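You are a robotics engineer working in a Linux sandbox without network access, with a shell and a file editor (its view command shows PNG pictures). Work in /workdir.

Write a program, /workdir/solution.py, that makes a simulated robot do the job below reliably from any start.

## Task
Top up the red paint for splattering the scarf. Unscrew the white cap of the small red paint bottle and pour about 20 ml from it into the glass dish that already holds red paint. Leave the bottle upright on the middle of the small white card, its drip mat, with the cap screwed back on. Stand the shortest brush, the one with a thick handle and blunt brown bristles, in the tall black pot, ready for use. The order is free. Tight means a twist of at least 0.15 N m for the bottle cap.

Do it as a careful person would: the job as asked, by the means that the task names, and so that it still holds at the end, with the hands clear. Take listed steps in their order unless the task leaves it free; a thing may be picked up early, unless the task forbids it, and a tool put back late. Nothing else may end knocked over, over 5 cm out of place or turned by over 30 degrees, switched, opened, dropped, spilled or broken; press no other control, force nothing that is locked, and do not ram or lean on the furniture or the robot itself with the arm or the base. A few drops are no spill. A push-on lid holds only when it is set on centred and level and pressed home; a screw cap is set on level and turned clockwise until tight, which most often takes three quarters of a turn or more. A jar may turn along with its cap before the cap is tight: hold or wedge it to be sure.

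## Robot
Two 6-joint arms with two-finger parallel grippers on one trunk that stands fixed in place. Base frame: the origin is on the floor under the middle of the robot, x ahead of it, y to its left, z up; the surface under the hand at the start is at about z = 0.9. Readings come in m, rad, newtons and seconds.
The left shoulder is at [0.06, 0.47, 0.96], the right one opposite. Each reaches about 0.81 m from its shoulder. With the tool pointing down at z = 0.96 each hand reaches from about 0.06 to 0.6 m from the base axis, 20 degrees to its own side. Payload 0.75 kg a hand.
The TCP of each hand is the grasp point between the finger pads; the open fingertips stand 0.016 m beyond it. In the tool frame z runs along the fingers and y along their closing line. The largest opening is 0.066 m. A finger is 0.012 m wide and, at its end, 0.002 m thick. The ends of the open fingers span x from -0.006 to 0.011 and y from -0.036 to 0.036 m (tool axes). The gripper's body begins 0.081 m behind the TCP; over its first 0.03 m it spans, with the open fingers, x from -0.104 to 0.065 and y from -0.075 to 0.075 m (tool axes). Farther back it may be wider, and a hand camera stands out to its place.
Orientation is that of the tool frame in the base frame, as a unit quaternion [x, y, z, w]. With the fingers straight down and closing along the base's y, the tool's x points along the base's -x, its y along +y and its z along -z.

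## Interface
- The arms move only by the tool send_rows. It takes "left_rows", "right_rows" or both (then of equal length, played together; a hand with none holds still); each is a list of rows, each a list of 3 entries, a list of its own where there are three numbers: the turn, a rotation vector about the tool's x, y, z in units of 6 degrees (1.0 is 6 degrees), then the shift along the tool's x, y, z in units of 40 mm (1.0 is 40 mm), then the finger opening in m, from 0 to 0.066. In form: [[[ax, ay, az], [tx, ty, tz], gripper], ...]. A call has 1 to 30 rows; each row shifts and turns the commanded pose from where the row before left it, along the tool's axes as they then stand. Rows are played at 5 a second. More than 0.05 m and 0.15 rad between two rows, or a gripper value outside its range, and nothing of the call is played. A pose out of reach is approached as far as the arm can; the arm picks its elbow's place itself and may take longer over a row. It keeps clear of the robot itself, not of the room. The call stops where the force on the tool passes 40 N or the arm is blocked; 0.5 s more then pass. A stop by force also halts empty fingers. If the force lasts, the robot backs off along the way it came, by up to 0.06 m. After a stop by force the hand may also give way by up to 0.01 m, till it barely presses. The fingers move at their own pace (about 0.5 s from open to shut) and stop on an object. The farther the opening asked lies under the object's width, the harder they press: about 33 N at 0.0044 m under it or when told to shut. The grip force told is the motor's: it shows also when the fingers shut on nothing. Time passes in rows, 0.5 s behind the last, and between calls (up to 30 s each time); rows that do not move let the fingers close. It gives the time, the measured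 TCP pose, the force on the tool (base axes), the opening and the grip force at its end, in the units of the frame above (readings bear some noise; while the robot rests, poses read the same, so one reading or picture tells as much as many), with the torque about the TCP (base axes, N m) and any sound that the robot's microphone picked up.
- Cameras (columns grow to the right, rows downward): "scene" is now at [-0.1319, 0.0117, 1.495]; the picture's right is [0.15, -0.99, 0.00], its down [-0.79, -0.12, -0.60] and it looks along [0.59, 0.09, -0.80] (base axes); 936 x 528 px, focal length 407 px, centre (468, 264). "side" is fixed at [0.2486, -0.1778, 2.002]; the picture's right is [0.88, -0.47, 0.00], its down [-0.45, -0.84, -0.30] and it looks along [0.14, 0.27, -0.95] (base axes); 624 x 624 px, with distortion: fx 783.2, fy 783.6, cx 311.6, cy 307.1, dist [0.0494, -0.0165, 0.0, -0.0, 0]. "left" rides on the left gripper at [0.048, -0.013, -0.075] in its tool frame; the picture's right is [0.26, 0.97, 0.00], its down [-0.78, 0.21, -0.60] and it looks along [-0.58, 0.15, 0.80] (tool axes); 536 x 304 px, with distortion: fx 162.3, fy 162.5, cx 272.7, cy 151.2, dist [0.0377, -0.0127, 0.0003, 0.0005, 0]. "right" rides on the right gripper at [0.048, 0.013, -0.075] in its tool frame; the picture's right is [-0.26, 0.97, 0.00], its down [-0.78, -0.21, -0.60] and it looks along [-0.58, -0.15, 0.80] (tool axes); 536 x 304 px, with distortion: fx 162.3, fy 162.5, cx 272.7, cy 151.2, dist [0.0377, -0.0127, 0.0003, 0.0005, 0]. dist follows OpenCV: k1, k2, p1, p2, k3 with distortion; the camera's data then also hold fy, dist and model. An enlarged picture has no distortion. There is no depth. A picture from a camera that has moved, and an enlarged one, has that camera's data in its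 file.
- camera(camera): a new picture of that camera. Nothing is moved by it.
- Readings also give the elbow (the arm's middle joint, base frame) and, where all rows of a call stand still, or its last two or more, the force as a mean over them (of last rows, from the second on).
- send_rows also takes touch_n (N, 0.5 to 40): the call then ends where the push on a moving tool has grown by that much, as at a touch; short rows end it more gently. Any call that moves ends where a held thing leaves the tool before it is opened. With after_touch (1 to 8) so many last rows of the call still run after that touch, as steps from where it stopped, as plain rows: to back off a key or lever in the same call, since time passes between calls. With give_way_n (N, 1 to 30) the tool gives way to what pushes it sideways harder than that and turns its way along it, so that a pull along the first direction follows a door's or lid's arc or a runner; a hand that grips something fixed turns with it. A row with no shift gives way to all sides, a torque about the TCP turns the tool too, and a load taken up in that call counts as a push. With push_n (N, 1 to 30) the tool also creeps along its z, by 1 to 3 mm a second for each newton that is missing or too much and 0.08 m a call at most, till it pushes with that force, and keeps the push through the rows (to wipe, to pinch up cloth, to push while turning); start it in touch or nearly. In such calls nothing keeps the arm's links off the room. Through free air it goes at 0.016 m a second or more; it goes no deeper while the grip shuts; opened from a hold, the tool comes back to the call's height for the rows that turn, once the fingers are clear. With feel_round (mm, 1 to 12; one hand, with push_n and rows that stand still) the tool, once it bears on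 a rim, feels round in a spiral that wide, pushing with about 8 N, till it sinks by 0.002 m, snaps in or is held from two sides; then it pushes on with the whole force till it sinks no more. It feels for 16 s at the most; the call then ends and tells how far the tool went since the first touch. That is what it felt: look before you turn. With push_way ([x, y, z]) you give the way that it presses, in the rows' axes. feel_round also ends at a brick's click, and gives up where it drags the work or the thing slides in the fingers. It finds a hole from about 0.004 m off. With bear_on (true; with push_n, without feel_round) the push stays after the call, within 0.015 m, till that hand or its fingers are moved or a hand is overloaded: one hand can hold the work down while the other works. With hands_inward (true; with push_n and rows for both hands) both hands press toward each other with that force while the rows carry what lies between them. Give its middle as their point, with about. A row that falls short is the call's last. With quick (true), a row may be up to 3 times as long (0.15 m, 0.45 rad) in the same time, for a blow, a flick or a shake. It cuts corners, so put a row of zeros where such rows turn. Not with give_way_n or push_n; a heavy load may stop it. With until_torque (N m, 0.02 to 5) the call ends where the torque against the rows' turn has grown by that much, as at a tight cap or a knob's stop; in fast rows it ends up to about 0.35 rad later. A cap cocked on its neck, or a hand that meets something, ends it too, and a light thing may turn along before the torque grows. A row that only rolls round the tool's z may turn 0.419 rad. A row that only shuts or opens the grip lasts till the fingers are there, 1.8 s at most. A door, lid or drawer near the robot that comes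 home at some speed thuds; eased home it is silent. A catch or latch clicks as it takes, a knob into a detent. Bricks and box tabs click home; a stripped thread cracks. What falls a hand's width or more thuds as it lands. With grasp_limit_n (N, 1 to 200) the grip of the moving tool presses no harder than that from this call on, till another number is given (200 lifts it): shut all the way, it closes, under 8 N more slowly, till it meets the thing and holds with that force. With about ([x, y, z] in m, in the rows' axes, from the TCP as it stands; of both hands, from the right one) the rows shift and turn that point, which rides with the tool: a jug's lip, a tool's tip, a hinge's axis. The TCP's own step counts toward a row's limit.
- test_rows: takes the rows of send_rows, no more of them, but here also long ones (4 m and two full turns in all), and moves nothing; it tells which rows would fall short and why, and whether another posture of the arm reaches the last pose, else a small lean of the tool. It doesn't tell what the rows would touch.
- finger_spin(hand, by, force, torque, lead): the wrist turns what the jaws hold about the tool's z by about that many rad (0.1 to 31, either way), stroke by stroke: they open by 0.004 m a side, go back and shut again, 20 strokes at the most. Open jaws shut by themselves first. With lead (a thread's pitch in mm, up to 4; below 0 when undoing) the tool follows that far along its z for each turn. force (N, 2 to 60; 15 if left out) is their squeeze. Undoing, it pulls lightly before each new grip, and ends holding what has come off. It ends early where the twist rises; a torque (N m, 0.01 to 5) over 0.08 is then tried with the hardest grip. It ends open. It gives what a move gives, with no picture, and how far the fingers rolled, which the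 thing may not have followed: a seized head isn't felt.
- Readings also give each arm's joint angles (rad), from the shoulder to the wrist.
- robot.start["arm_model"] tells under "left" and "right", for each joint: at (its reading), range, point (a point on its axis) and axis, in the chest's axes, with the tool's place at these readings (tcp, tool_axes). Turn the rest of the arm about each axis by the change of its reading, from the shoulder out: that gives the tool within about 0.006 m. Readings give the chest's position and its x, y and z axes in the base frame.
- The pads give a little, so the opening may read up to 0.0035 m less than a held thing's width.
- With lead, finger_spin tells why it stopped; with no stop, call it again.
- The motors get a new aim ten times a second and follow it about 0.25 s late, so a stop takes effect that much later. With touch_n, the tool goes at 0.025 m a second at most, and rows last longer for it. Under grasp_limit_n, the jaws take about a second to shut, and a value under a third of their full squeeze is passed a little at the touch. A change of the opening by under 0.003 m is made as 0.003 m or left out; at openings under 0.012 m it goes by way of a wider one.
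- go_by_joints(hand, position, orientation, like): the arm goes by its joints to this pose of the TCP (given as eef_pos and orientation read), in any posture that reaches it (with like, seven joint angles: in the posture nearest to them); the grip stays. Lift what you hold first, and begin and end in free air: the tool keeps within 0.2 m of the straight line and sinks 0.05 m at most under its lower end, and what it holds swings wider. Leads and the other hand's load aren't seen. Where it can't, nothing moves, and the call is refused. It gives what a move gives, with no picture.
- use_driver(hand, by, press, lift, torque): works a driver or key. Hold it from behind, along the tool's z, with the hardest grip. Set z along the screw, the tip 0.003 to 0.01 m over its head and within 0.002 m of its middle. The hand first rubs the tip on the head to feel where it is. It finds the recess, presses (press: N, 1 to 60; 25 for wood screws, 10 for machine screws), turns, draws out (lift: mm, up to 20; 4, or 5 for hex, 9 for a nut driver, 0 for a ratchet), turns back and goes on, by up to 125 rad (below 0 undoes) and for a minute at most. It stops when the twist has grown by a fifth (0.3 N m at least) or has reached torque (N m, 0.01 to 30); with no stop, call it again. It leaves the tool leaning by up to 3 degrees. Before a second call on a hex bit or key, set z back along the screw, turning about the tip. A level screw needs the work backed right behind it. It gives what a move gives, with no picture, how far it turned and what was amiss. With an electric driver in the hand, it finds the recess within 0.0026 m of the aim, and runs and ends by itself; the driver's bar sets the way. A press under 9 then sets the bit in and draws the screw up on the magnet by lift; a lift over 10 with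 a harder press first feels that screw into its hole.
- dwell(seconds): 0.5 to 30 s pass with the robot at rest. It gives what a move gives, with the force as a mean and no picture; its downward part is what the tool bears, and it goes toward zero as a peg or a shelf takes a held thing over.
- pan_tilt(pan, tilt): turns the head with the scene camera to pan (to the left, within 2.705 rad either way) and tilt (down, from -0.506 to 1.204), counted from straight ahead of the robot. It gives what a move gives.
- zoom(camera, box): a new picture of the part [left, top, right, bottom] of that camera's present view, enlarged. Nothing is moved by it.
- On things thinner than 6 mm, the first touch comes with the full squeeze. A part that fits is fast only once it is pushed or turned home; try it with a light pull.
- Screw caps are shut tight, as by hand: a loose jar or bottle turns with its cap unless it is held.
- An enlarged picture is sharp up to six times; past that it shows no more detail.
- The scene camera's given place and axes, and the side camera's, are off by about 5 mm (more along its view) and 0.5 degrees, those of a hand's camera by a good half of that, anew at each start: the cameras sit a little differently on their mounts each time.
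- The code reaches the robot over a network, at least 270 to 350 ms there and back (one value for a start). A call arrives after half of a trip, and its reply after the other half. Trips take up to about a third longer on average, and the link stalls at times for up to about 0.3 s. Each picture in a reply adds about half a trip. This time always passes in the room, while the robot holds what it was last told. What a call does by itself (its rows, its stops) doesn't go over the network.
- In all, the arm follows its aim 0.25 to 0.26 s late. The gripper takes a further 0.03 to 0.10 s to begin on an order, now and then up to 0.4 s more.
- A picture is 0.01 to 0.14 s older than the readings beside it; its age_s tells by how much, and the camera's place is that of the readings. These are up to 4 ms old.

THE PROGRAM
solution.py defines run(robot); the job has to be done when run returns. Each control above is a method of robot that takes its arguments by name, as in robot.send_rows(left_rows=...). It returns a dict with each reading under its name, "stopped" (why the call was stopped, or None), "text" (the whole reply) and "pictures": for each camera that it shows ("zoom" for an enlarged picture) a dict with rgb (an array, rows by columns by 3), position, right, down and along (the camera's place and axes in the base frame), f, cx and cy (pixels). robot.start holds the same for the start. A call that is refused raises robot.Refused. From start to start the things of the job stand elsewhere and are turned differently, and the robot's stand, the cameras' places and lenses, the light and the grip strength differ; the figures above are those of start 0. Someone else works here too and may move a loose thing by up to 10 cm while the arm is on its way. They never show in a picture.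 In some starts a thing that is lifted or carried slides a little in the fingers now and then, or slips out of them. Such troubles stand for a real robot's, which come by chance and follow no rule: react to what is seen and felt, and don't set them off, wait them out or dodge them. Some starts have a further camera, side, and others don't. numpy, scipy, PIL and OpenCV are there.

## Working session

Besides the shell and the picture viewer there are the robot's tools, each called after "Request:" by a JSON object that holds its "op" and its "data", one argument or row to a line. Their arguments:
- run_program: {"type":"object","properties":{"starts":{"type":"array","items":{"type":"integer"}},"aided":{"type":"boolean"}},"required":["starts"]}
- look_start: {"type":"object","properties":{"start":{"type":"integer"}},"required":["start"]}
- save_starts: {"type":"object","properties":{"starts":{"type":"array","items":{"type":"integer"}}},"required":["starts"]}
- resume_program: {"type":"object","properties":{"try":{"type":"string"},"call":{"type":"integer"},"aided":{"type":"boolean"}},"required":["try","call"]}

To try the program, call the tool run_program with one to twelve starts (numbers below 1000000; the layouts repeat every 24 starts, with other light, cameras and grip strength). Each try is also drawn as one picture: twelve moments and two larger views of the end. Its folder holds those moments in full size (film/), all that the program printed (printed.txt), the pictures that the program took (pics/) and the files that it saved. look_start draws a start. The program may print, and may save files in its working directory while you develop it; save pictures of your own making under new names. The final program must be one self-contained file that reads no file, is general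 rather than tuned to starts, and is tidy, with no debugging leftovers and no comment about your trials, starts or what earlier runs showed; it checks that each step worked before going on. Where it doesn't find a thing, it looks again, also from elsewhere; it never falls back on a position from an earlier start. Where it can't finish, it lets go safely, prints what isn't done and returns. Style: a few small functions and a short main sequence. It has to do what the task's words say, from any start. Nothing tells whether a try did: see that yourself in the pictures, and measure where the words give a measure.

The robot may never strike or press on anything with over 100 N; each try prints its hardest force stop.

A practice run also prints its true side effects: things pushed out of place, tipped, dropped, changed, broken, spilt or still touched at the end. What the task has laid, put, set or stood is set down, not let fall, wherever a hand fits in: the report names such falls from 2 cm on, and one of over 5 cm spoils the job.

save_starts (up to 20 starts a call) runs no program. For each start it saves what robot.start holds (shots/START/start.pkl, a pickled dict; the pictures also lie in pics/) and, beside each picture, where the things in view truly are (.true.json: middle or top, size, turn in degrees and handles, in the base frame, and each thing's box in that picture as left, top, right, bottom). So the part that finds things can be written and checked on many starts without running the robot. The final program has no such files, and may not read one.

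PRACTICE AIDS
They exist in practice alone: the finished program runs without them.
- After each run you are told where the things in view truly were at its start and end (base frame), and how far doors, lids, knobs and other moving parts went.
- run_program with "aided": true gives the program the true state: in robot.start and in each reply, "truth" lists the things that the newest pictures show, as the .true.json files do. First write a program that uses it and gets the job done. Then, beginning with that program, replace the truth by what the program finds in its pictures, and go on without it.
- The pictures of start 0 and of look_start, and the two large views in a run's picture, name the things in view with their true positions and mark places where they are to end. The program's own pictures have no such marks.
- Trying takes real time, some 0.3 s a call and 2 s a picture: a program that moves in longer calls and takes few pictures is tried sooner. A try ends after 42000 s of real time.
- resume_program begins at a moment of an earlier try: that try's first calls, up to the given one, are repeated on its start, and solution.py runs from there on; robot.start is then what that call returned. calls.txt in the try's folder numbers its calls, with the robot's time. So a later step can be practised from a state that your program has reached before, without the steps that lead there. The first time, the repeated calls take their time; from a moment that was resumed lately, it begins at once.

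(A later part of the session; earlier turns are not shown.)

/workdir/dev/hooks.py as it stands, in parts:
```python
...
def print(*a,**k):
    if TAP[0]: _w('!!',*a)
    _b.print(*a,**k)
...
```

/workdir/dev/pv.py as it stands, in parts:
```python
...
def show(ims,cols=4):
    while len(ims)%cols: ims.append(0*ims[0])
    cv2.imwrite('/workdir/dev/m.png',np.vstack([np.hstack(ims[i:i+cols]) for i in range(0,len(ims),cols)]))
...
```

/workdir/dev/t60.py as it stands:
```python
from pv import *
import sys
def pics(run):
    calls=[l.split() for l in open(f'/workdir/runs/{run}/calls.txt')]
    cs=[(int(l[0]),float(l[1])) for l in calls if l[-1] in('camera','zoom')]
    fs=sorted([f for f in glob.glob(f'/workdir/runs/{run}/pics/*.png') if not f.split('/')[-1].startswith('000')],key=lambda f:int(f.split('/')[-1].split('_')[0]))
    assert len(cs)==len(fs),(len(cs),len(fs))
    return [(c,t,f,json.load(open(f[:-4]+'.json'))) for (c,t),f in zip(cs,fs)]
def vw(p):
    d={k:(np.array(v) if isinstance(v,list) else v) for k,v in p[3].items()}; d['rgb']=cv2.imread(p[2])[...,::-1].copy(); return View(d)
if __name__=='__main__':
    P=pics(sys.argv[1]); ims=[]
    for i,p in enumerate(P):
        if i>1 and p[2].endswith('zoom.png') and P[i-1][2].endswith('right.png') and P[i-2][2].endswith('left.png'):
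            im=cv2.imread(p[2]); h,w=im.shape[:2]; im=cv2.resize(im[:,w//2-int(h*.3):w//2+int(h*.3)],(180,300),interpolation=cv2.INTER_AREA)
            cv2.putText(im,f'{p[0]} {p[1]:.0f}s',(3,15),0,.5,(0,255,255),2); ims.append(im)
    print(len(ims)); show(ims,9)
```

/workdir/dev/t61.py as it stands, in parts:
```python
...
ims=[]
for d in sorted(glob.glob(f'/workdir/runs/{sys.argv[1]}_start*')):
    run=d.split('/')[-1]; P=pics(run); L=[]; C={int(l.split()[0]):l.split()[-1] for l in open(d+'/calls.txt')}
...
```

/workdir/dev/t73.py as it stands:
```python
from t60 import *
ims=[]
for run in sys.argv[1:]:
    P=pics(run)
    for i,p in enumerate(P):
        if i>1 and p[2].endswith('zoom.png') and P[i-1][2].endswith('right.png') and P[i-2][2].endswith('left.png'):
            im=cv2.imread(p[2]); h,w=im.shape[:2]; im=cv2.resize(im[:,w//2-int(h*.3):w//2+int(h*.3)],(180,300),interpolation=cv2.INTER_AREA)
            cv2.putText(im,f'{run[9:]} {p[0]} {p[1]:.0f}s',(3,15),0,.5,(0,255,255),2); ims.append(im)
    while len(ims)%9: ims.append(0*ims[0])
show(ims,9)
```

Request:
{"op": "run_program", "data": {
  "starts": [150,151,152,153,154,155,156,157,158,159,160,161]
}}

```text
start 150: the program ran to its end; ended at 969 s after 554 calls; force stops 0; side effects: none; picture: runs/055_start150/film.png
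truly, at the start (base frame, m): paint bottle middle [0.501, 0.0, 0.948], turned -90.0 degrees; red paint dish middle [0.399, 0.151, 0.918], turned 138.0 degrees; blank gift card middle [0.425, 0.01, 0.9], turned 0.0 degrees; stencil brush middle [0.307, -0.007, 0.907], turned 69.0 degrees; brush pot middle [0.438, -0.14, 0.962], turned -79.0 degrees
truly, at the end (base frame, m): paint bottle middle [0.422, 0.012, 0.948], turned -177.0 degrees; red paint dish middle [0.399, 0.151, 0.918], turned 138.0 degrees; blank gift card middle [0.425, 0.01, 0.9], turned 0.0 degrees; stencil brush middle [0.44, -0.126, 0.98], turned 79.0 degrees; brush pot middle [0.438, -0.14, 0.962], turned -79.0 degrees
The job is done.

start 151: the program ran to its end; ended at 1268 s after 692 calls; force stops 0; side effects: none; picture: runs/055_start151/film.png
truly, at the start (base frame, m): paint bottle middle [0.551, -0.1, 0.948], turned -90.0 degrees; red paint dish middle [0.444, 0.075, 0.918], turned -58.0 degrees; blank gift card middle [0.475, -0.09, 0.9], turned 0.0 degrees; stencil brush middle [0.373, -0.268, 0.907], turned 47.0 degrees; brush pot middle [0.526, -0.233, 0.962], turned 112.0 degrees; bottle cap middle [0.552, -0.1, 0.988], turned -90.0 degrees
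truly, at the end (base frame, m): paint bottle middle [0.472, -0.092, 0.948], turned -4.0 degrees; red paint dish middle [0.444, 0.075, 0.918], turned -58.0 degrees; blank gift card middle [0.475, -0.09, 0.9], turned 0.0 degrees; stencil brush middle [0.531, -0.222, 0.979], turned 68.0 degrees; brush pot middle [0.526, -0.233, 0.962], turned 112.0 degrees
stand_brush: the right arm was stopped (stopped in row 6 (right hand): the held thing left the tool; the commanded pose is now the measured one)
stand_brush: the right arm was stopped (stopped in row 7 (right hand): the held thing left the tool; the commanded pose is now the measured one)
open_bottle: the right arm was stopped (stopped in row 17 (right hand): the held thing left the tool; the commanded pose is now the measured one)
The job is done.

start 152: the program ran to its end; ended at 885 s after 491 calls; force stops 0; side effects: none; picture: runs/055_start152/film.png
truly, at the start (base frame, m): paint bottle middle [0.501, 0.0, 0.948], turned -90.0 degrees; red paint dish middle [0.492, 0.179, 0.918], turned -104.0 degrees; blank gift card middle [0.425, 0.01, 0.9], turned 0.0 degrees; stencil brush middle [0.324, -0.17, 0.907], turned -162.0 degrees; brush pot middle [0.494, -0.13, 0.962], turned -163.0 degrees
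truly, at the end (base frame, m): paint bottle middle [0.424, 0.009, 0.948], turned -98.0 degrees; red paint dish middle [0.492, 0.179, 0.918], turned -104.0 degrees; blank gift card middle [0.425, 0.01, 0.9], turned 0.0 degrees; stencil brush middle [0.504, -0.122, 0.979], turned 54.0 degrees; brush pot middle [0.494, -0.13, 0.962], turned -162.0 degrees
The job is done.

start 153: the program ran to its end; ended at 913 s after 517 calls; force stops 0; side effects: none; picture: runs/055_start153/film.png
truly, at the start (base frame, m): paint bottle middle [0.601, -0.15, 0.948], turned -90.0 degrees; red paint dish middle [0.568, 0.05, 0.918], turned -84.0 degrees; blank gift card middle [0.525, -0.14, 0.9], turned 0.0 degrees; stencil brush middle [0.529, -0.193, 0.907], turned -177.0 degrees; brush pot middle [0.583, -0.344, 0.962], turned 6.0 degrees; bottle cap middle [0.602, -0.15, 0.988], turned -90.0 degrees
truly, at the end (base frame, m): paint bottle middle [0.524, -0.139, 0.948], turned -100.0 degrees; red paint dish middle [0.568, 0.05, 0.918], turned -84.0 degrees; blank gift card middle [0.525, -0.14, 0.9], turned 0.0 degrees; stencil brush middle [0.598, -0.341, 0.98], turned -2.0 degrees; brush pot middle [0.583, -0.344, 0.962], turned 6.0 degrees
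The job is done.

start 154: the program ran to its end; ended at 1058 s after 644 calls; force stops 0; side effects: none; picture: runs/055_start154/film.png
truly, at the start (base frame, m): paint bottle middle [0.501, -0.1, 0.948], turned -90.0 degrees; red paint dish middle [0.414, 0.039, 0.918], turned -77.0 degrees; blank gift card middle [0.425, -0.09, 0.9], turned 0.0 degrees; stencil brush middle [0.313, -0.252, 0.907], turned -16.0 degrees; brush pot middle [0.626, -0.147, 0.962], turned -14.0 degrees
truly, at the end (base frame, m): paint bottle middle [0.424, -0.091, 0.948], turned -97.0 degrees; red paint dish middle [0.414, 0.039, 0.918], turned -77.0 degrees; blank gift card middle [0.425, -0.09, 0.9], turned 0.0 degrees; stencil brush middle [0.62, -0.148, 0.977], turned -167.0 degrees; brush pot middle [0.626, -0.147, 0.962], turned -14.0 degrees
stand_brush: the right arm was stopped (stopped in row 8 (right hand): the held thing left the tool; the commanded pose is now the measured one)
The job is done.

start 155: the program ran to its end; ended at 1174 s after 698 calls; force stops 0; side effects: none; picture: runs/055_start155/film.png
truly, at the start (base frame, m): paint bottle middle [0.501, 0.1, 0.948], turned -90.0 degrees; red paint dish middle [0.366, 0.21, 0.918], turned 168.0 degrees; blank gift card middle [0.425, 0.11, 0.9], turned 0.0 degrees; stencil brush middle [0.316, -0.032, 0.907], turned -43.0 degrees; brush pot middle [0.613, 0.052, 0.962], turned 104.0 degrees; test sheet middle [0.66, 0.46, 0.9], its own corners [[0.56, 0.612, 0.9], [0.55, 0.315, 0.9], [0.76, 0.308, 0.9], [0.77, 0.605, 0.902]], 100% lying open
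truly, at the end (base frame, m): paint bottle middle [0.426, 0.11, 0.948], turned -100.0 degrees; red paint dish middle [0.366, 0.21, 0.918], turned 168.0 degrees; blank gift card middle [0.425, 0.11, 0.9], turned 0.0 degrees; stencil brush middle [0.601, 0.065, 0.981], turned 140.0 degrees; brush pot middle [0.613, 0.052, 0.962], turned 104.0 degrees
stand_brush: the brush is not where it was
The job is done.

start 156: the program ran to its end; ended at 1012 s after 587 calls; force stops 0; side effects: none; picture: runs/055_start156/film.png
truly, at the start (base frame, m): paint bottle middle [0.601, -0.1, 0.948], turned -90.0 degrees; red paint dish middle [0.509, 0.068, 0.918], turned -121.0 degrees; blank gift card middle [0.525, -0.09, 0.9], turned 0.0 degrees; stencil brush middle [0.378, -0.105, 0.907], turned 71.0 degrees; brush pot middle [0.572, -0.336, 0.962], turned 100.0 degrees
truly, at the end (base frame, m): paint bottle middle [0.521, -0.09, 0.948], turned -153.0 degrees; red paint dish middle [0.509, 0.068, 0.918], turned -121.0 degrees; blank gift card middle [0.525, -0.09, 0.9], turned 0.0 degrees; stencil brush middle [0.582, -0.339, 0.978], turned -7.0 degrees; brush pot middle [0.572, -0.336, 0.962], turned 100.0 degrees
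The job is done.

start 157: the program ran to its end; ended at 915 s after 517 calls; force stops 0; side effects: none; picture: runs/055_start157/film.png
truly, at the start (base frame, m): paint bottle middle [0.501, 0.1, 0.948], turned -90.0 degrees; red paint dish middle [0.371, 0.254, 0.918], turned 108.0 degrees; blank gift card middle [0.425, 0.11, 0.9], turned 0.0 degrees; stencil brush middle [0.32, -0.014, 0.907], turned 64.0 degrees; brush pot middle [0.474, -0.116, 0.962], turned -160.0 degrees; test sheet middle [0.66, 0.46, 0.9], its own corners [[0.56, 0.612, 0.9], [0.55, 0.315, 0.9], [0.76, 0.308, 0.9], [0.77, 0.605, 0.902]], 100% lying open
truly, at the end (base frame, m): paint bottle middle [0.426, 0.111, 0.948], turned -107.0 degrees; red paint dish middle [0.371, 0.254, 0.918], turned 108.0 degrees; blank gift card middle [0.425, 0.11, 0.9], turned 0.0 degrees; stencil brush middle [0.484, -0.116, 0.978], turned 13.0 degrees; brush pot middle [0.474, -0.116, 0.962], turned -160.0 degrees
The job is done.

start 158: the program ran to its end; ended at 900 s after 543 calls; force stops 0; side effects: none; picture: runs/055_start158/film.png
truly, at the start (base frame, m): paint bottle middle [0.501, -0.1, 0.948], turned -90.0 degrees; red paint dish middle [0.449, 0.014, 0.918], turned -139.0 degrees; blank gift card middle [0.425, -0.09, 0.9], turned 0.0 degrees; stencil brush middle [0.301, -0.178, 0.907], turned 61.0 degrees; brush pot middle [0.579, -0.113, 0.962], turned 94.0 degrees; bottle cap middle [0.502, -0.1, 0.988], turned -90.0 degrees
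truly, at the end (base frame, m): paint bottle middle [0.423, -0.089, 0.948], turned -51.0 degrees; red paint dish middle [0.449, 0.014, 0.918], turned -139.0 degrees; blank gift card middle [0.425, -0.09, 0.9], turned 0.0 degrees; stencil brush middle [0.592, -0.109, 0.979], turned 19.0 degrees; brush pot middle [0.579, -0.113, 0.962], turned 94.0 degrees
The job is done.

start 159: the program ran to its end; ended at 1083 s after 630 calls; force stops 0; side effects: none; picture: runs/055_start159/film.png
truly, at the start (base frame, m): paint bottle middle [0.501, -0.1, 0.948], turned -90.0 degrees; red paint dish middle [0.381, 0.074, 0.918], turned 17.0 degrees; blank gift card middle [0.425, -0.09, 0.9], turned 0.0 degrees; stencil brush middle [0.384, -0.288, 0.907], turned 94.0 degrees; brush pot middle [0.514, -0.197, 0.962], turned 83.0 degrees; bottle cap middle [0.502, -0.1, 0.988], turned -90.0 degrees
truly, at the end (base frame, m): paint bottle middle [0.422, -0.088, 0.948], turned -139.0 degrees; red paint dish middle [0.381, 0.074, 0.918], turned 17.0 degrees; blank gift card middle [0.425, -0.09, 0.9], turned 0.0 degrees; stencil brush middle [0.527, -0.195, 0.979], turned -2.0 degrees; brush pot middle [0.514, -0.197, 0.962], turned 83.0 degrees
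stand_brush: the right arm was stopped (stopped in row 4 (right hand): the held thing left the tool; the commanded pose is now the measured one)
stand_brush: the right hand holds nothing
The job is done.

start 160: the program ran to its end; ended at 1024 s after 555 calls; force stops 0; side effects: none; picture: runs/055_start160/film.png
truly, at the start (base frame, m): paint bottle middle [0.501, 0.1, 0.948], turned -90.0 degrees; red paint dish middle [0.358, 0.22, 0.918], turned 128.0 degrees; blank gift card middle [0.425, 0.11, 0.9], turned 0.0 degrees; stencil brush middle [0.322, -0.001, 0.907], turned -34.0 degrees; brush pot middle [0.445, -0.07, 0.962], turned 1.0 degrees; bottle cap middle [0.502, 0.1, 0.988], turned -90.0 degrees
truly, at the end (base frame, m): paint bottle middle [0.424, 0.111, 0.948], turned -43.0 degrees; red paint dish middle [0.358, 0.22, 0.918], turned 128.0 degrees; blank gift card middle [0.425, 0.11, 0.9], turned 0.0 degrees; stencil brush middle [0.459, -0.067, 0.98], turned 23.0 degrees; brush pot middle [0.445, -0.07, 0.962], turned 1.0 degrees
The job is done.

start 161: the program ran to its end; ended at 1034 s after 596 calls; force stops 0; side effects: none; picture: runs/055_start161/film.png
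truly, at the start (base frame, m): paint bottle middle [0.501, 0.0, 0.948], turned -90.0 degrees; red paint dish middle [0.557, 0.086, 0.918], turned -66.0 degrees; blank gift card middle [0.425, 0.01, 0.9], turned 0.0 degrees; stencil brush middle [0.287, -0.085, 0.907], turned 48.0 degrees; brush pot middle [0.486, -0.121, 0.962], turned -50.0 degrees
truly, at the end (base frame, m): paint bottle middle [0.425, 0.009, 0.948], turned -93.0 degrees; red paint dish middle [0.557, 0.086, 0.918], turned -66.0 degrees; blank gift card middle [0.425, 0.01, 0.9], turned 0.0 degrees; stencil brush middle [0.487, -0.107, 0.979], turned 82.0 degrees; brush pot middle [0.486, -0.121, 0.962], turned -51.0 degrees
The job is done.
```

```bash
cd /workdir/dev; timeout 560 python t61.py 055; cp m.png m0.png; for s in 150 151 152 153 154 155 156 157 158 159 160 161; do echo -n "$s cap fits: "; python t60.py 055_start$s; done
```

```text
055_start150 ['329:0.0', '340:0.2', '351:0.3', '362:10.9', '373:17.7', '384:17.9'] first 17.0 mm
055_start151 ['471:0.0', '482:-0.2', '493:-0.2', '504:7.2', '515:15.6', '526:19.4'] first 17.3 mm
055_start152 ['265:0.0', '276:-0.2', '287:-0.1', '298:6.6', '309:15.6', '320:20.0'] first 17.5 mm
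055_start153 ['280:0.0', '291:-0.0', '302:0.3', '313:11.7', '324:19.4', '335:22.7'] first 16.8 mm
055_start154 ['394:0.0', '405:-0.0', '416:-0.1', '427:-0.0', '438:6.8', '449:15.5', '460:17.7'] first 17.3 mm
055_start155 ['351:0.0', '362:1.0', '373:-0.2', '384:10.5', '395:19.1', '406:22.9'] first 16.2 mm
055_start156 ['346:0.0', '357:0.1', '368:0.1', '379:9.5', '390:17.2', '401:20.4'] first 16.1 mm
055_start157 ['311:0.0', '322:0.1', '333:0.1', '344:11.1', '355:18.8'] first 17.1 mm
055_start158 ['300:0.0', '311:-0.1', '322:-0.0', '333:5.5', '344:15.1', '355:19.1'] first 17.3 mm
055_start159 ['400:0.0', '411:0.0', '422:0.3', '433:12.5', '444:20.2'] first 16.2 mm
055_start160 ['326:0.0', '337:-0.0', '348:-0.0', '359:6.6', '370:17.4', '381:19.3'] first 17.2 mm
055_start161 ['363:0.0', '374:0.1', '385:0.0', '396:7.2', '407:16.1', '418:20.4'] first 17.2 mm
150 cap fits: 7
151 cap fits: 7
152 cap fits: 7
153 cap fits: 7
154 cap fits: 7
155 cap fits: 12
156 cap fits: 8
157 cap fits: 7
158 cap fits: 7
159 cap fits: 7
160 cap fits: 7
161 cap fits: 7
```

View /workdir/dev/m0.png

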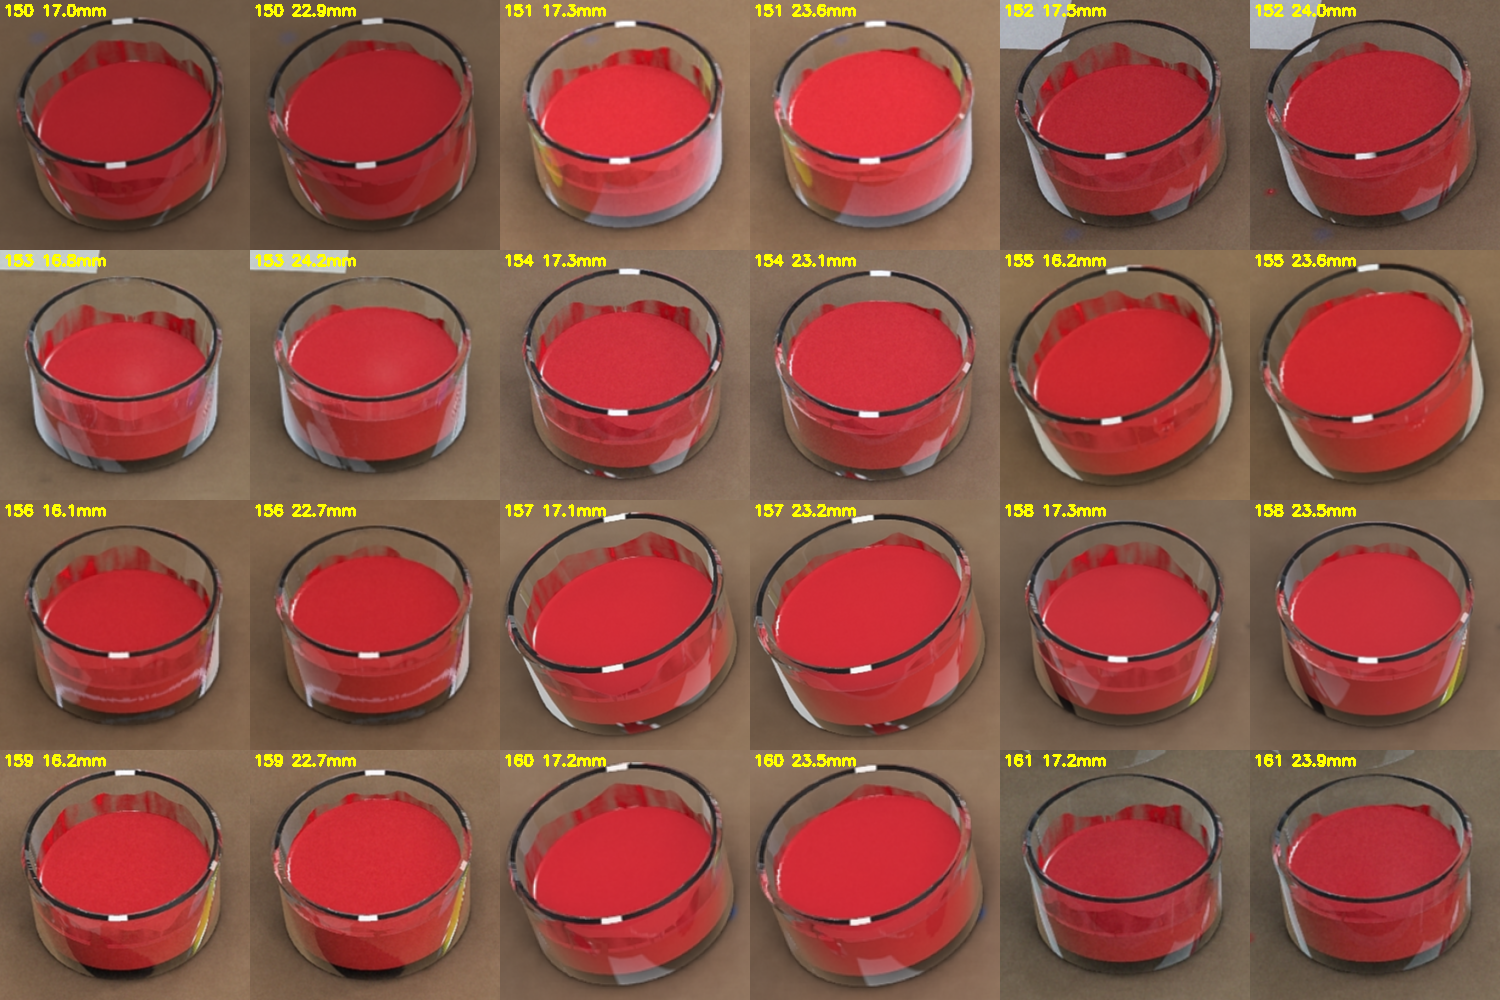

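View /workdir/runs/055_start151/film.png

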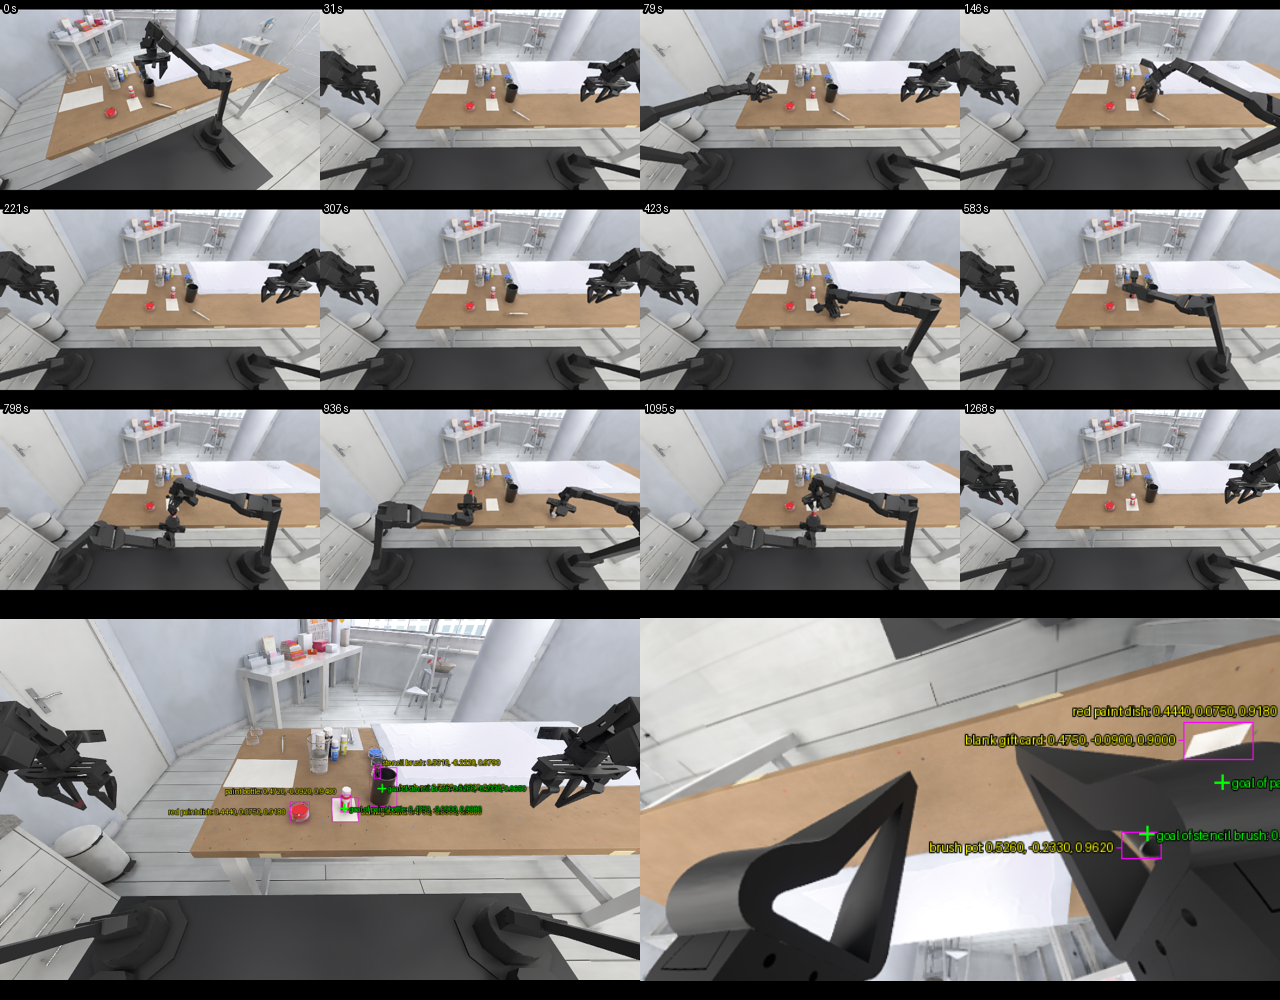

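```bash
cd /workdir/dev; cat > t79.py <<'E'
from t60 import *
ims=[]
for d in sorted(glob.glob(f'/workdir/runs/{sys.argv[1]}_start*')):
    run=d.split('/')[-1]; P=[p for p in pics(run) if p[2].endswith('zoom.png') and p[3]['f']<1100]
    im=cv2.imread(P[-1][2]); h,w=im.shape[:2]; im=cv2.resize(im[:int(h*.85),int(w*.12):int(w*.88)],(640,404),interpolation=cv2.INTER_AREA)
    cv2.putText(im,f'{run[9:]} {P[-1][1]:.0f}s',(3,18),0,.6,(0,255,255),2); ims.append(im)
show(ims,3)
E
python t79.py 055; cp m.png m0.png
cat > t80.py <<'E'
from t60 import *
ims=[]
for run in sys.argv[1:]:
    P=[p for p in pics(run) if p[2].endswith('zoom.png') and p[3]['f']<1100]; last=-99
    for p in P:
        if p[1]-last>25:
            im=cv2.imread(p[2]); h,w=im.shape[:2]; im=cv2.resize(im[:int(h*.95),int(w*.12):int(w*.88)],(320,226),interpolation=cv2.INTER_AREA)
            cv2.putText(im,f'{run[9:]} {p[0]} {p[1]:.0f}s',(3,15),0,.5,(0,255,255),2); ims.append(im)
        last=p[1]
    while len(ims)%6: ims.append(0*ims[0])
show(ims,6)
E
python t80.py 055_start151 055_start154 055_start155 055_start159; python -c "
import cv2; print(cv2.imread('m.png').shape)"
```

```text
(1808, 1920, 3)
```

View /workdir/dev/m0.png

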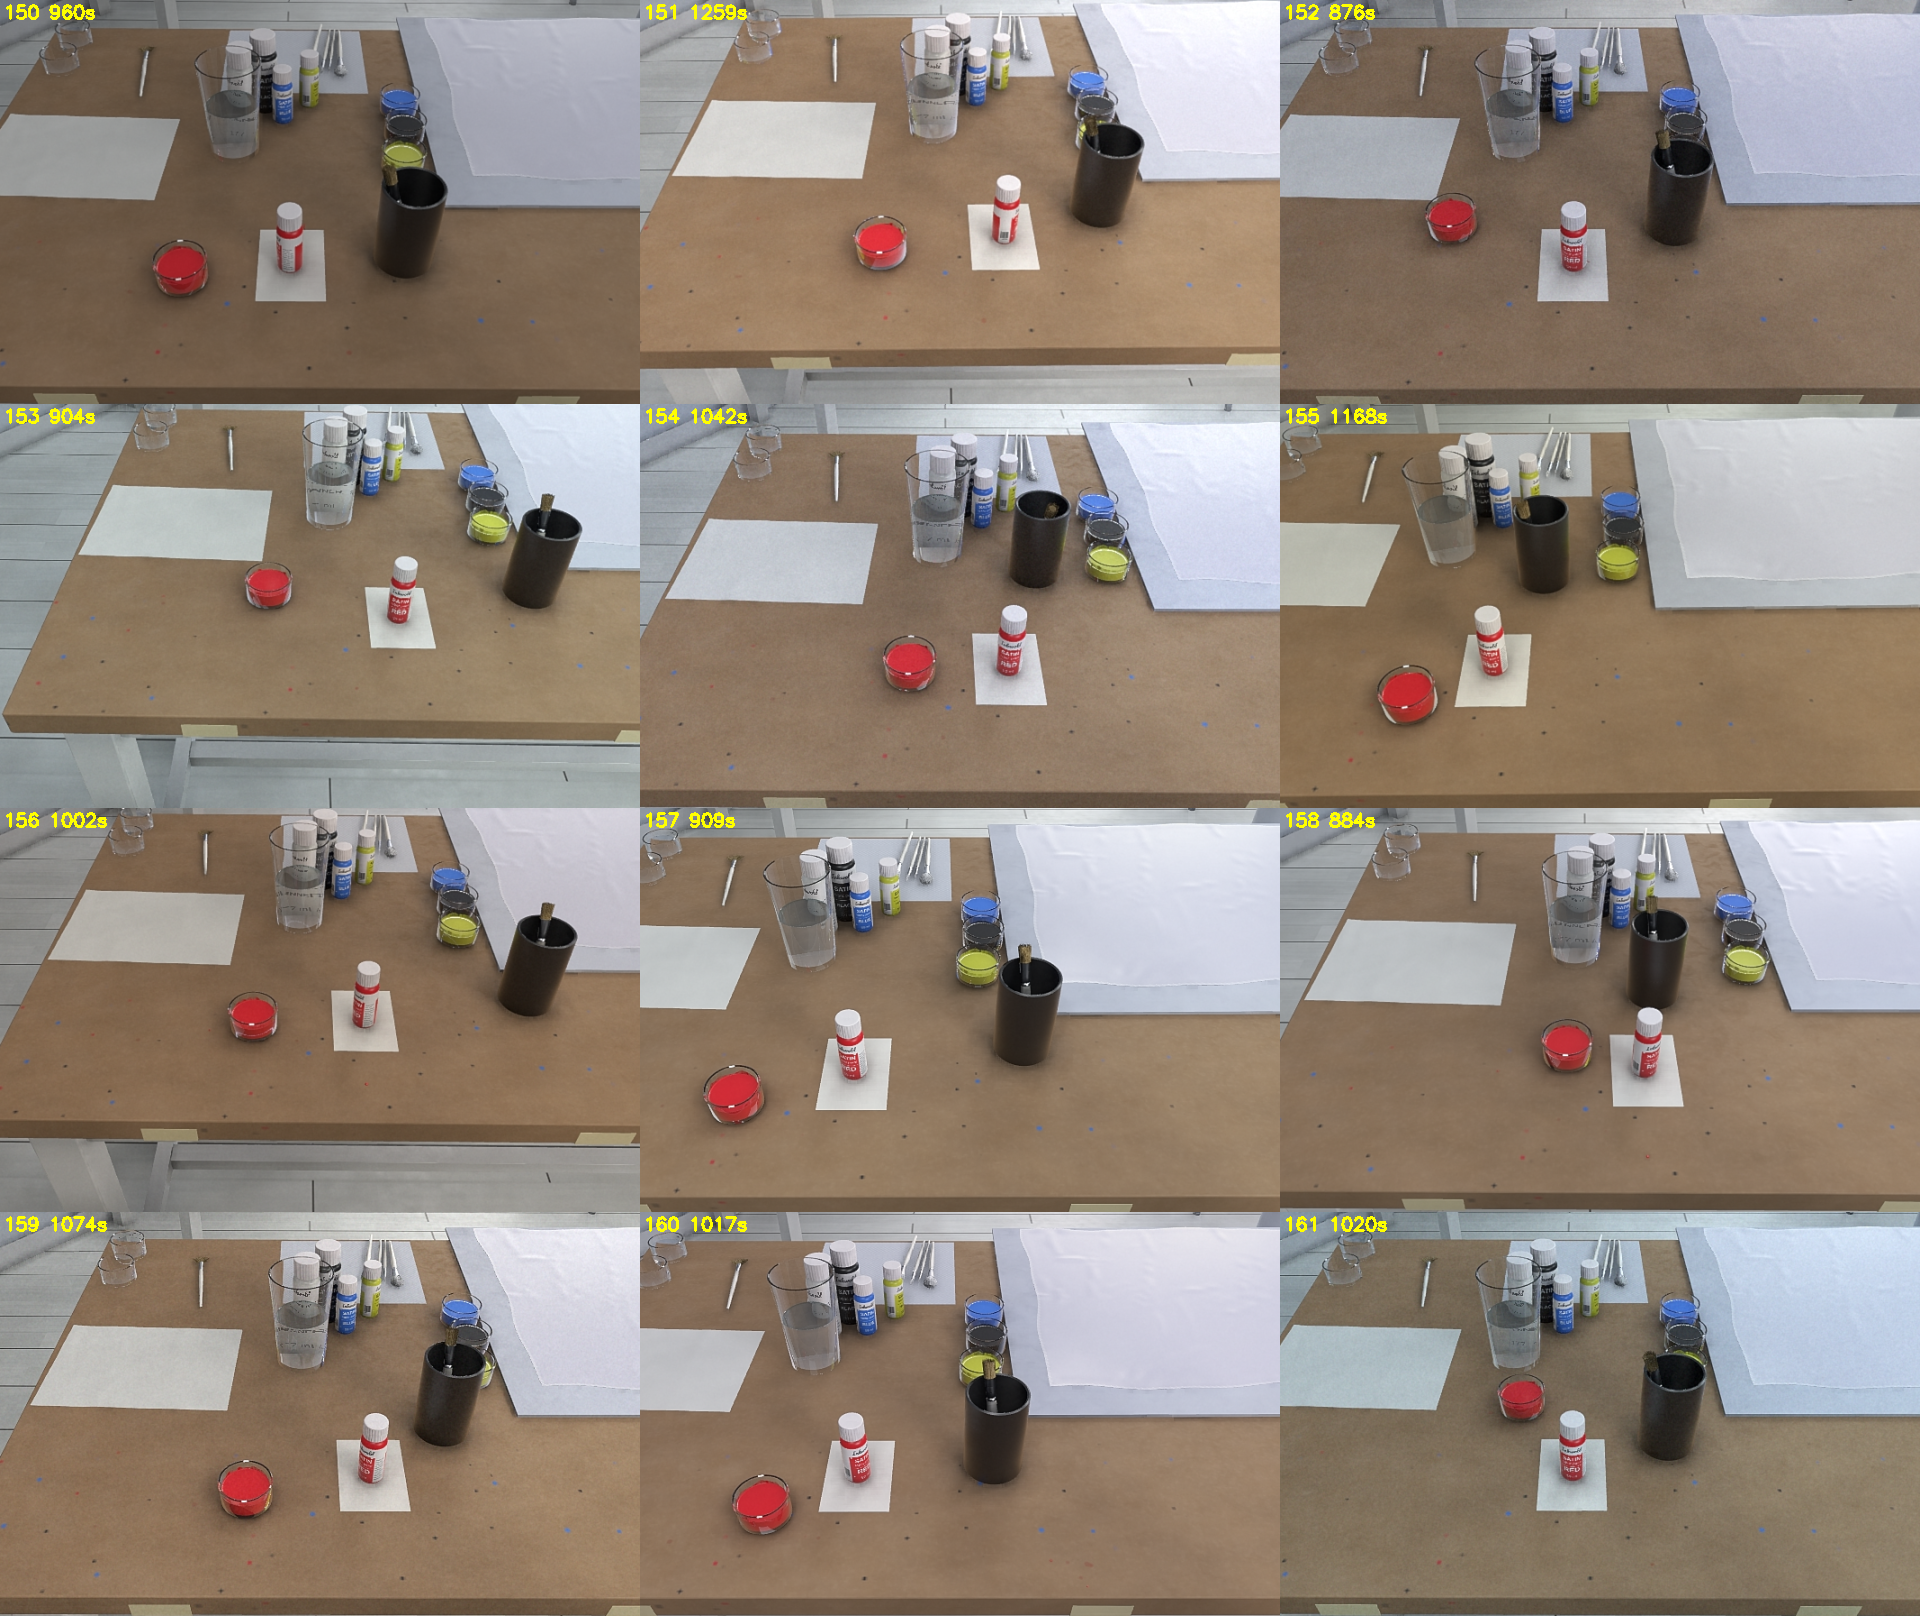

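View /workdir/dev/m.png

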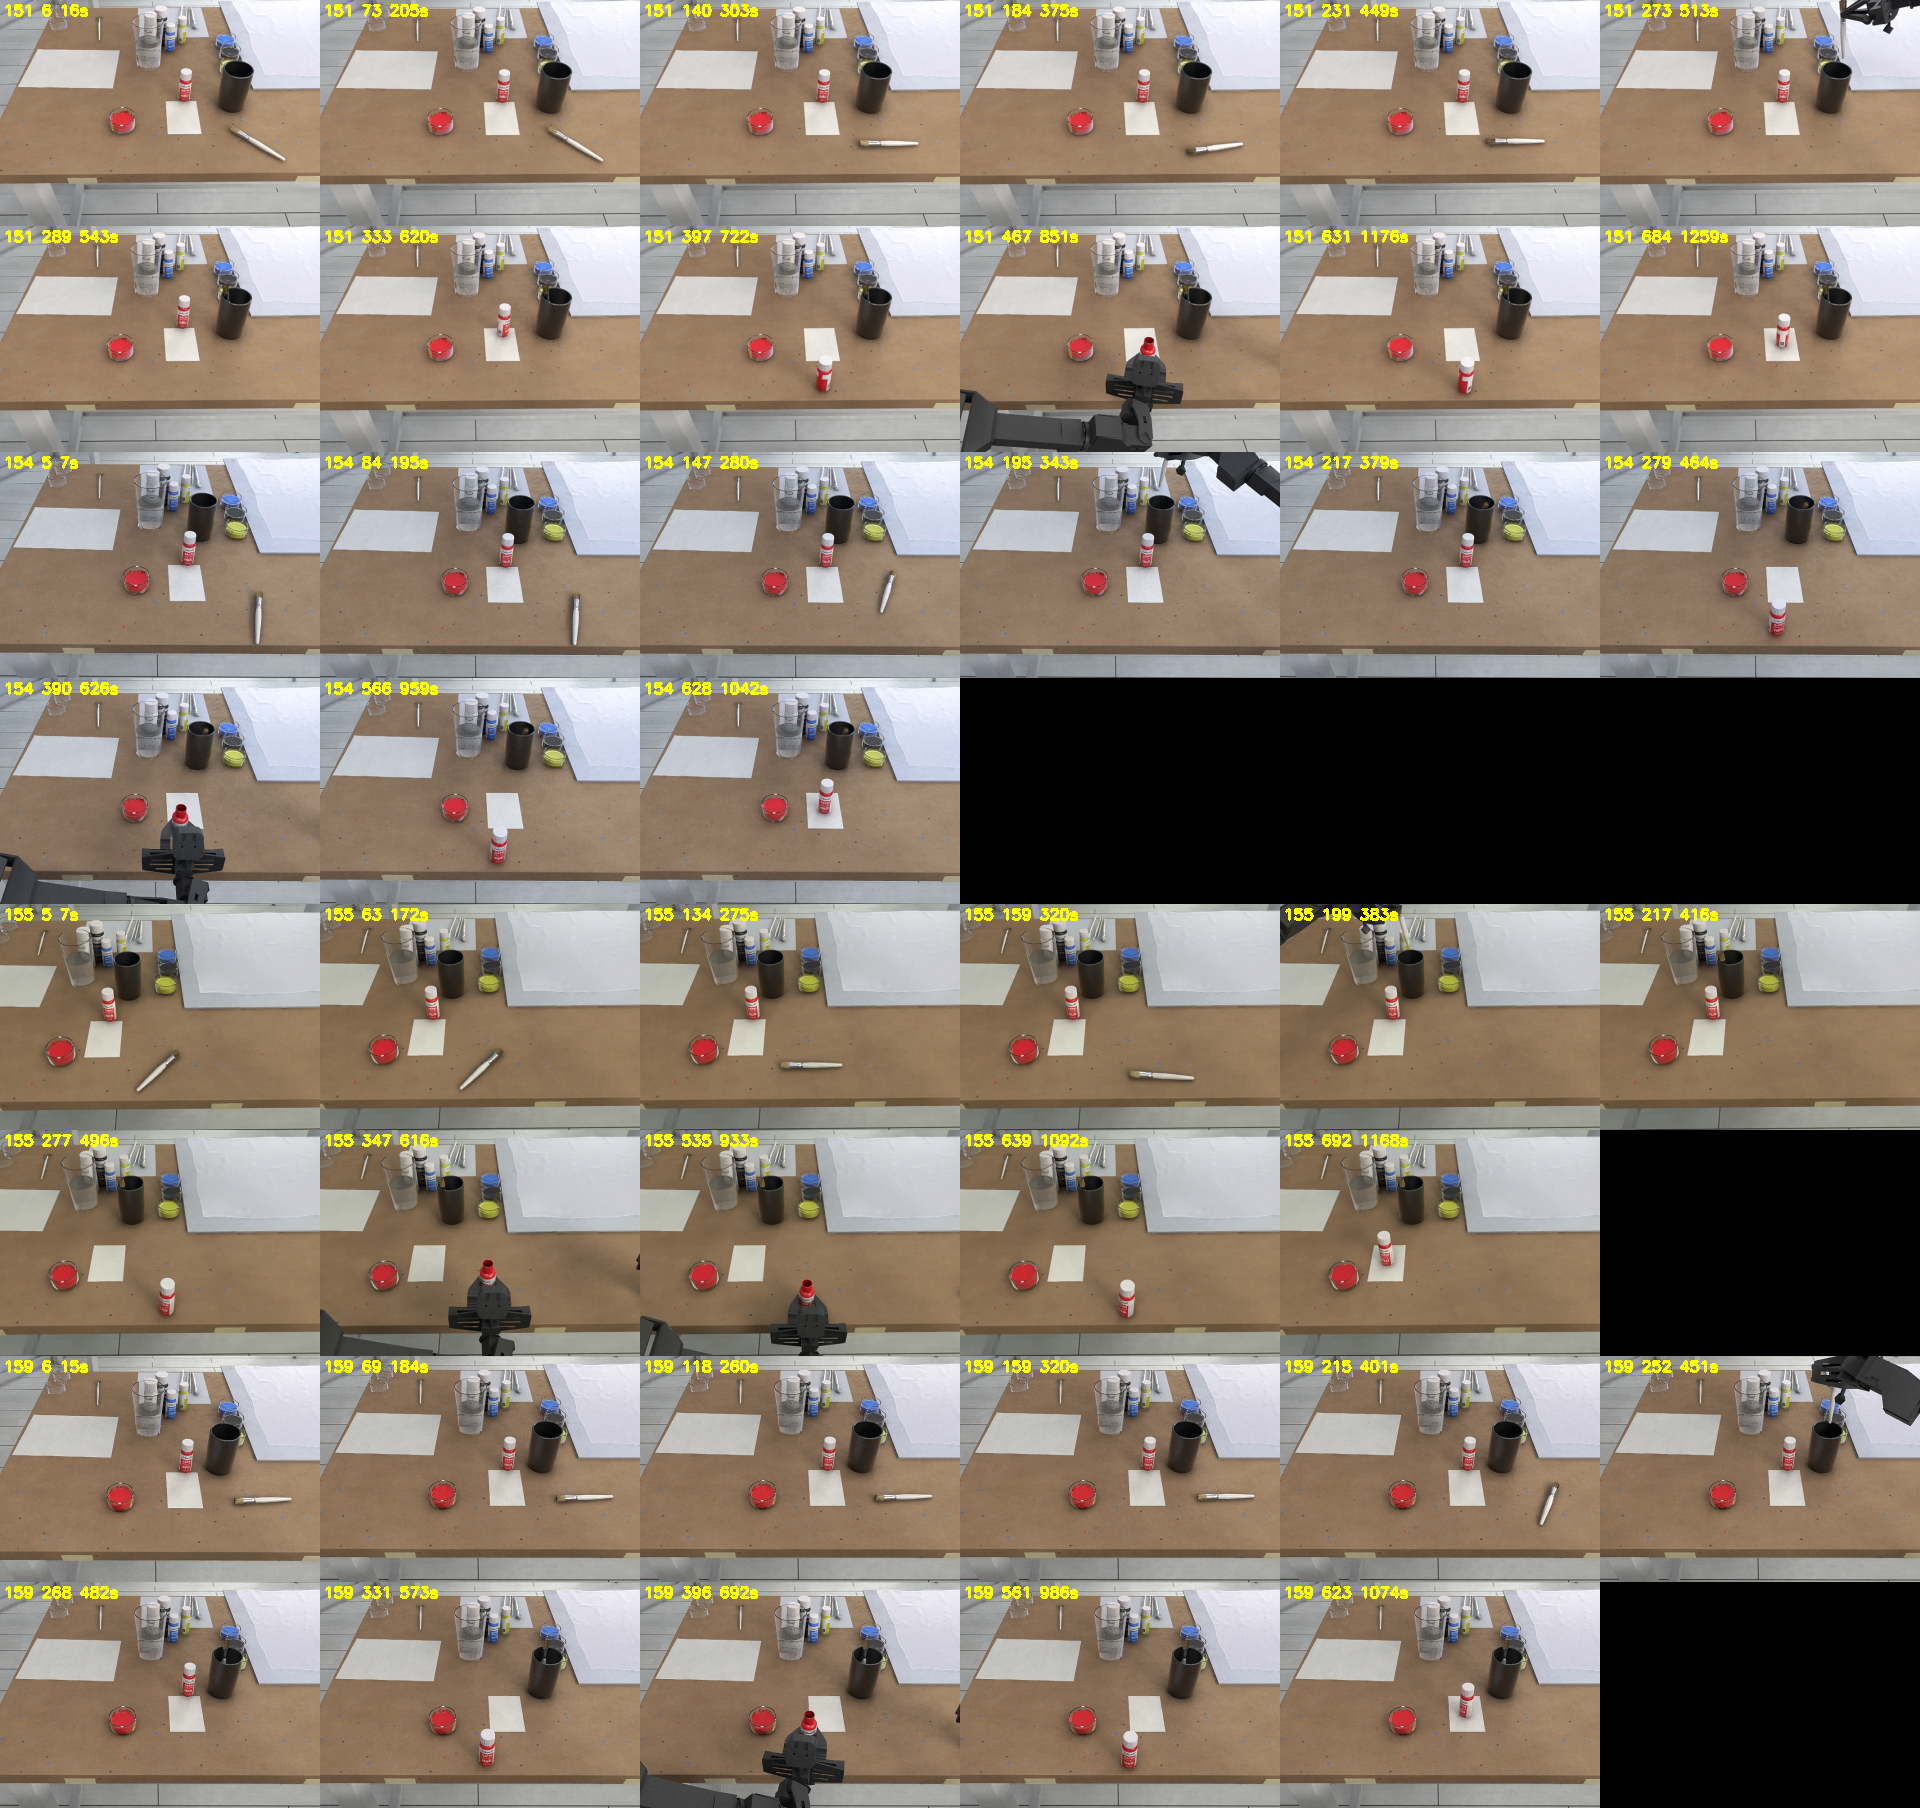

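```bash
cd /workdir; cmp solution.py runs/055_start161/solution.py && cmp solution.py dev/final_055.py && echo same; sed -n 1,25p solution.py; grep -n -i -E "\bstart [0-9]|trial|debug|pickle|imwrite|[^.a-z_]open\(" solution.py; tail -16 solution.py; cd dev; python t73.py 055_start155 055_start156
```

```text
same
"""Stand the stencil brush in the pot, pour 20 ml of red paint into its dish, and leave the bottle shut on its card.

The things are found by their colours and outlines, and serve to calibrate the cameras and the arms. The left hand
holds and tilts the bottle while the right one works the cap, and the amount poured is read from the level in the dish.
"""
from contextlib import closing, suppress
from copy import copy
from itertools import product

import cv2
import numpy as np
from scipy.spatial.distance import cdist
from scipy.spatial.transform import Rotation

# ---------------------------------------------------------------- geometry

MM = 0.001
DEG = np.pi / 180
TABLE = 0.9
UP = np.array([0.0, 0.0, 1.0])


def first_item(plan):
    return plan[0]

690:    def open(self, opening=None):


def run(robot):
    cell = Cell(robot)
    ready = attempt(cell, prepare)
    brush = ready and attempt(cell, stand_brush)
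    cell.loose.remove("brush")
    opened = ready and attempt(cell, open_bottle)
    poured = opened and attempt(cell, pour)
    closed = opened and attempt(cell, close_bottle)
    clear = attempt(cell, free_hands)
    placed = ready and clear and (closed or not opened) and attempt(cell, place_bottle)
    results = {"standing the brush in the pot": brush, "pouring the paint": poured, "screwing the cap back on": closed,
               "standing the bottle on the card": placed, "taking the hands clear": clear}
    undone = [what for what, done in results.items() if not done]
    print("Not done: " + ", ".join(undone) if undone else "The job is done.")
```

View /workdir/dev/m.png

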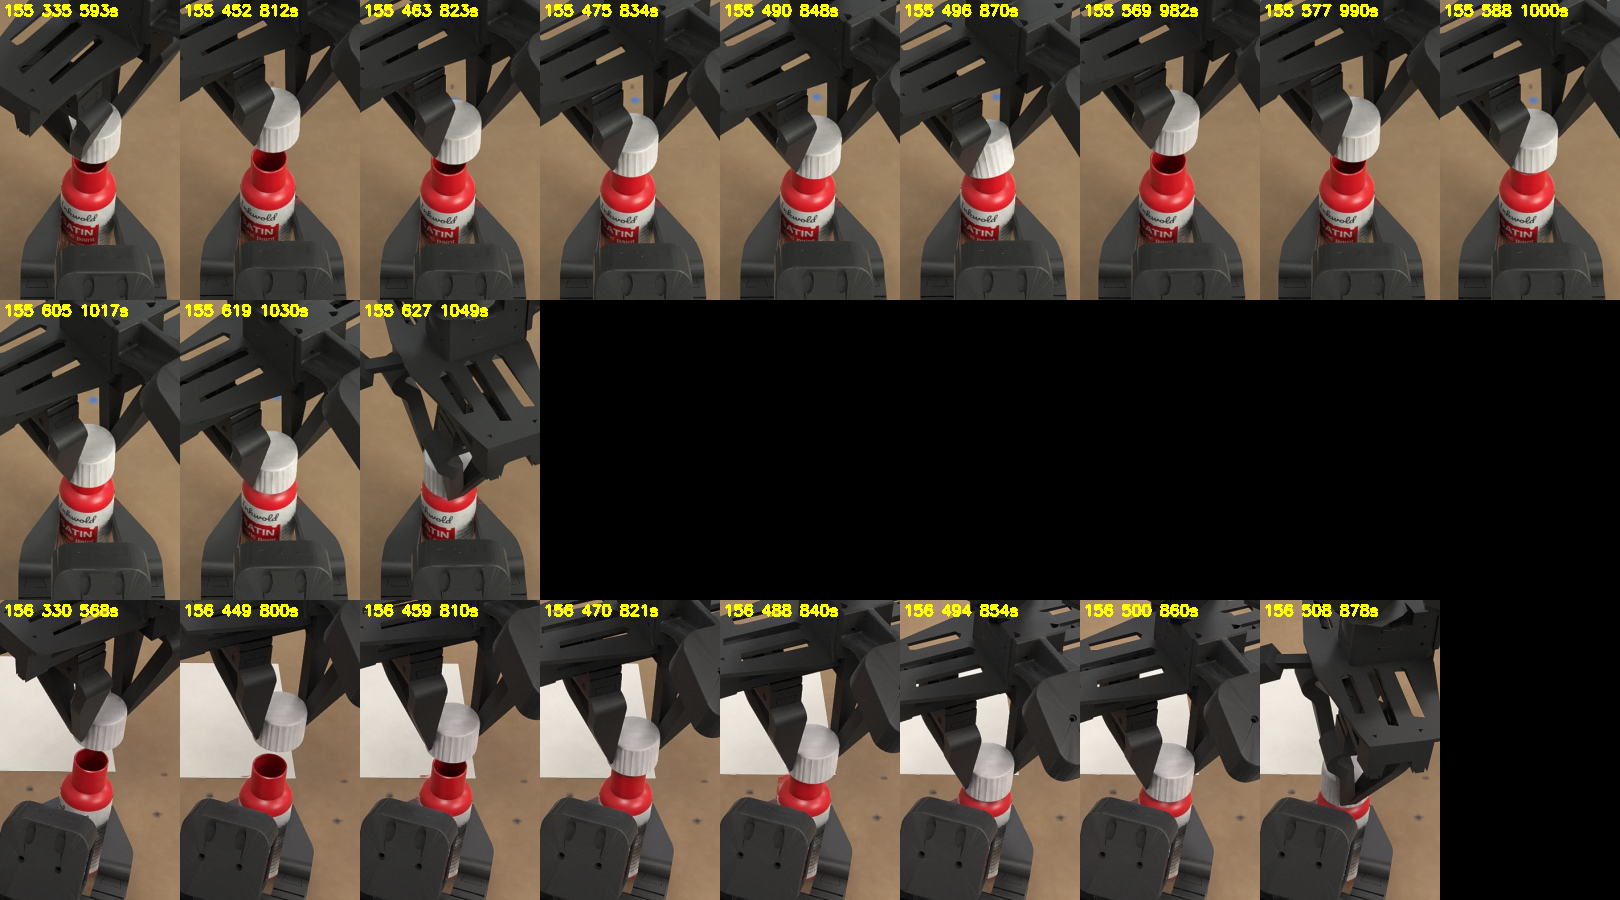

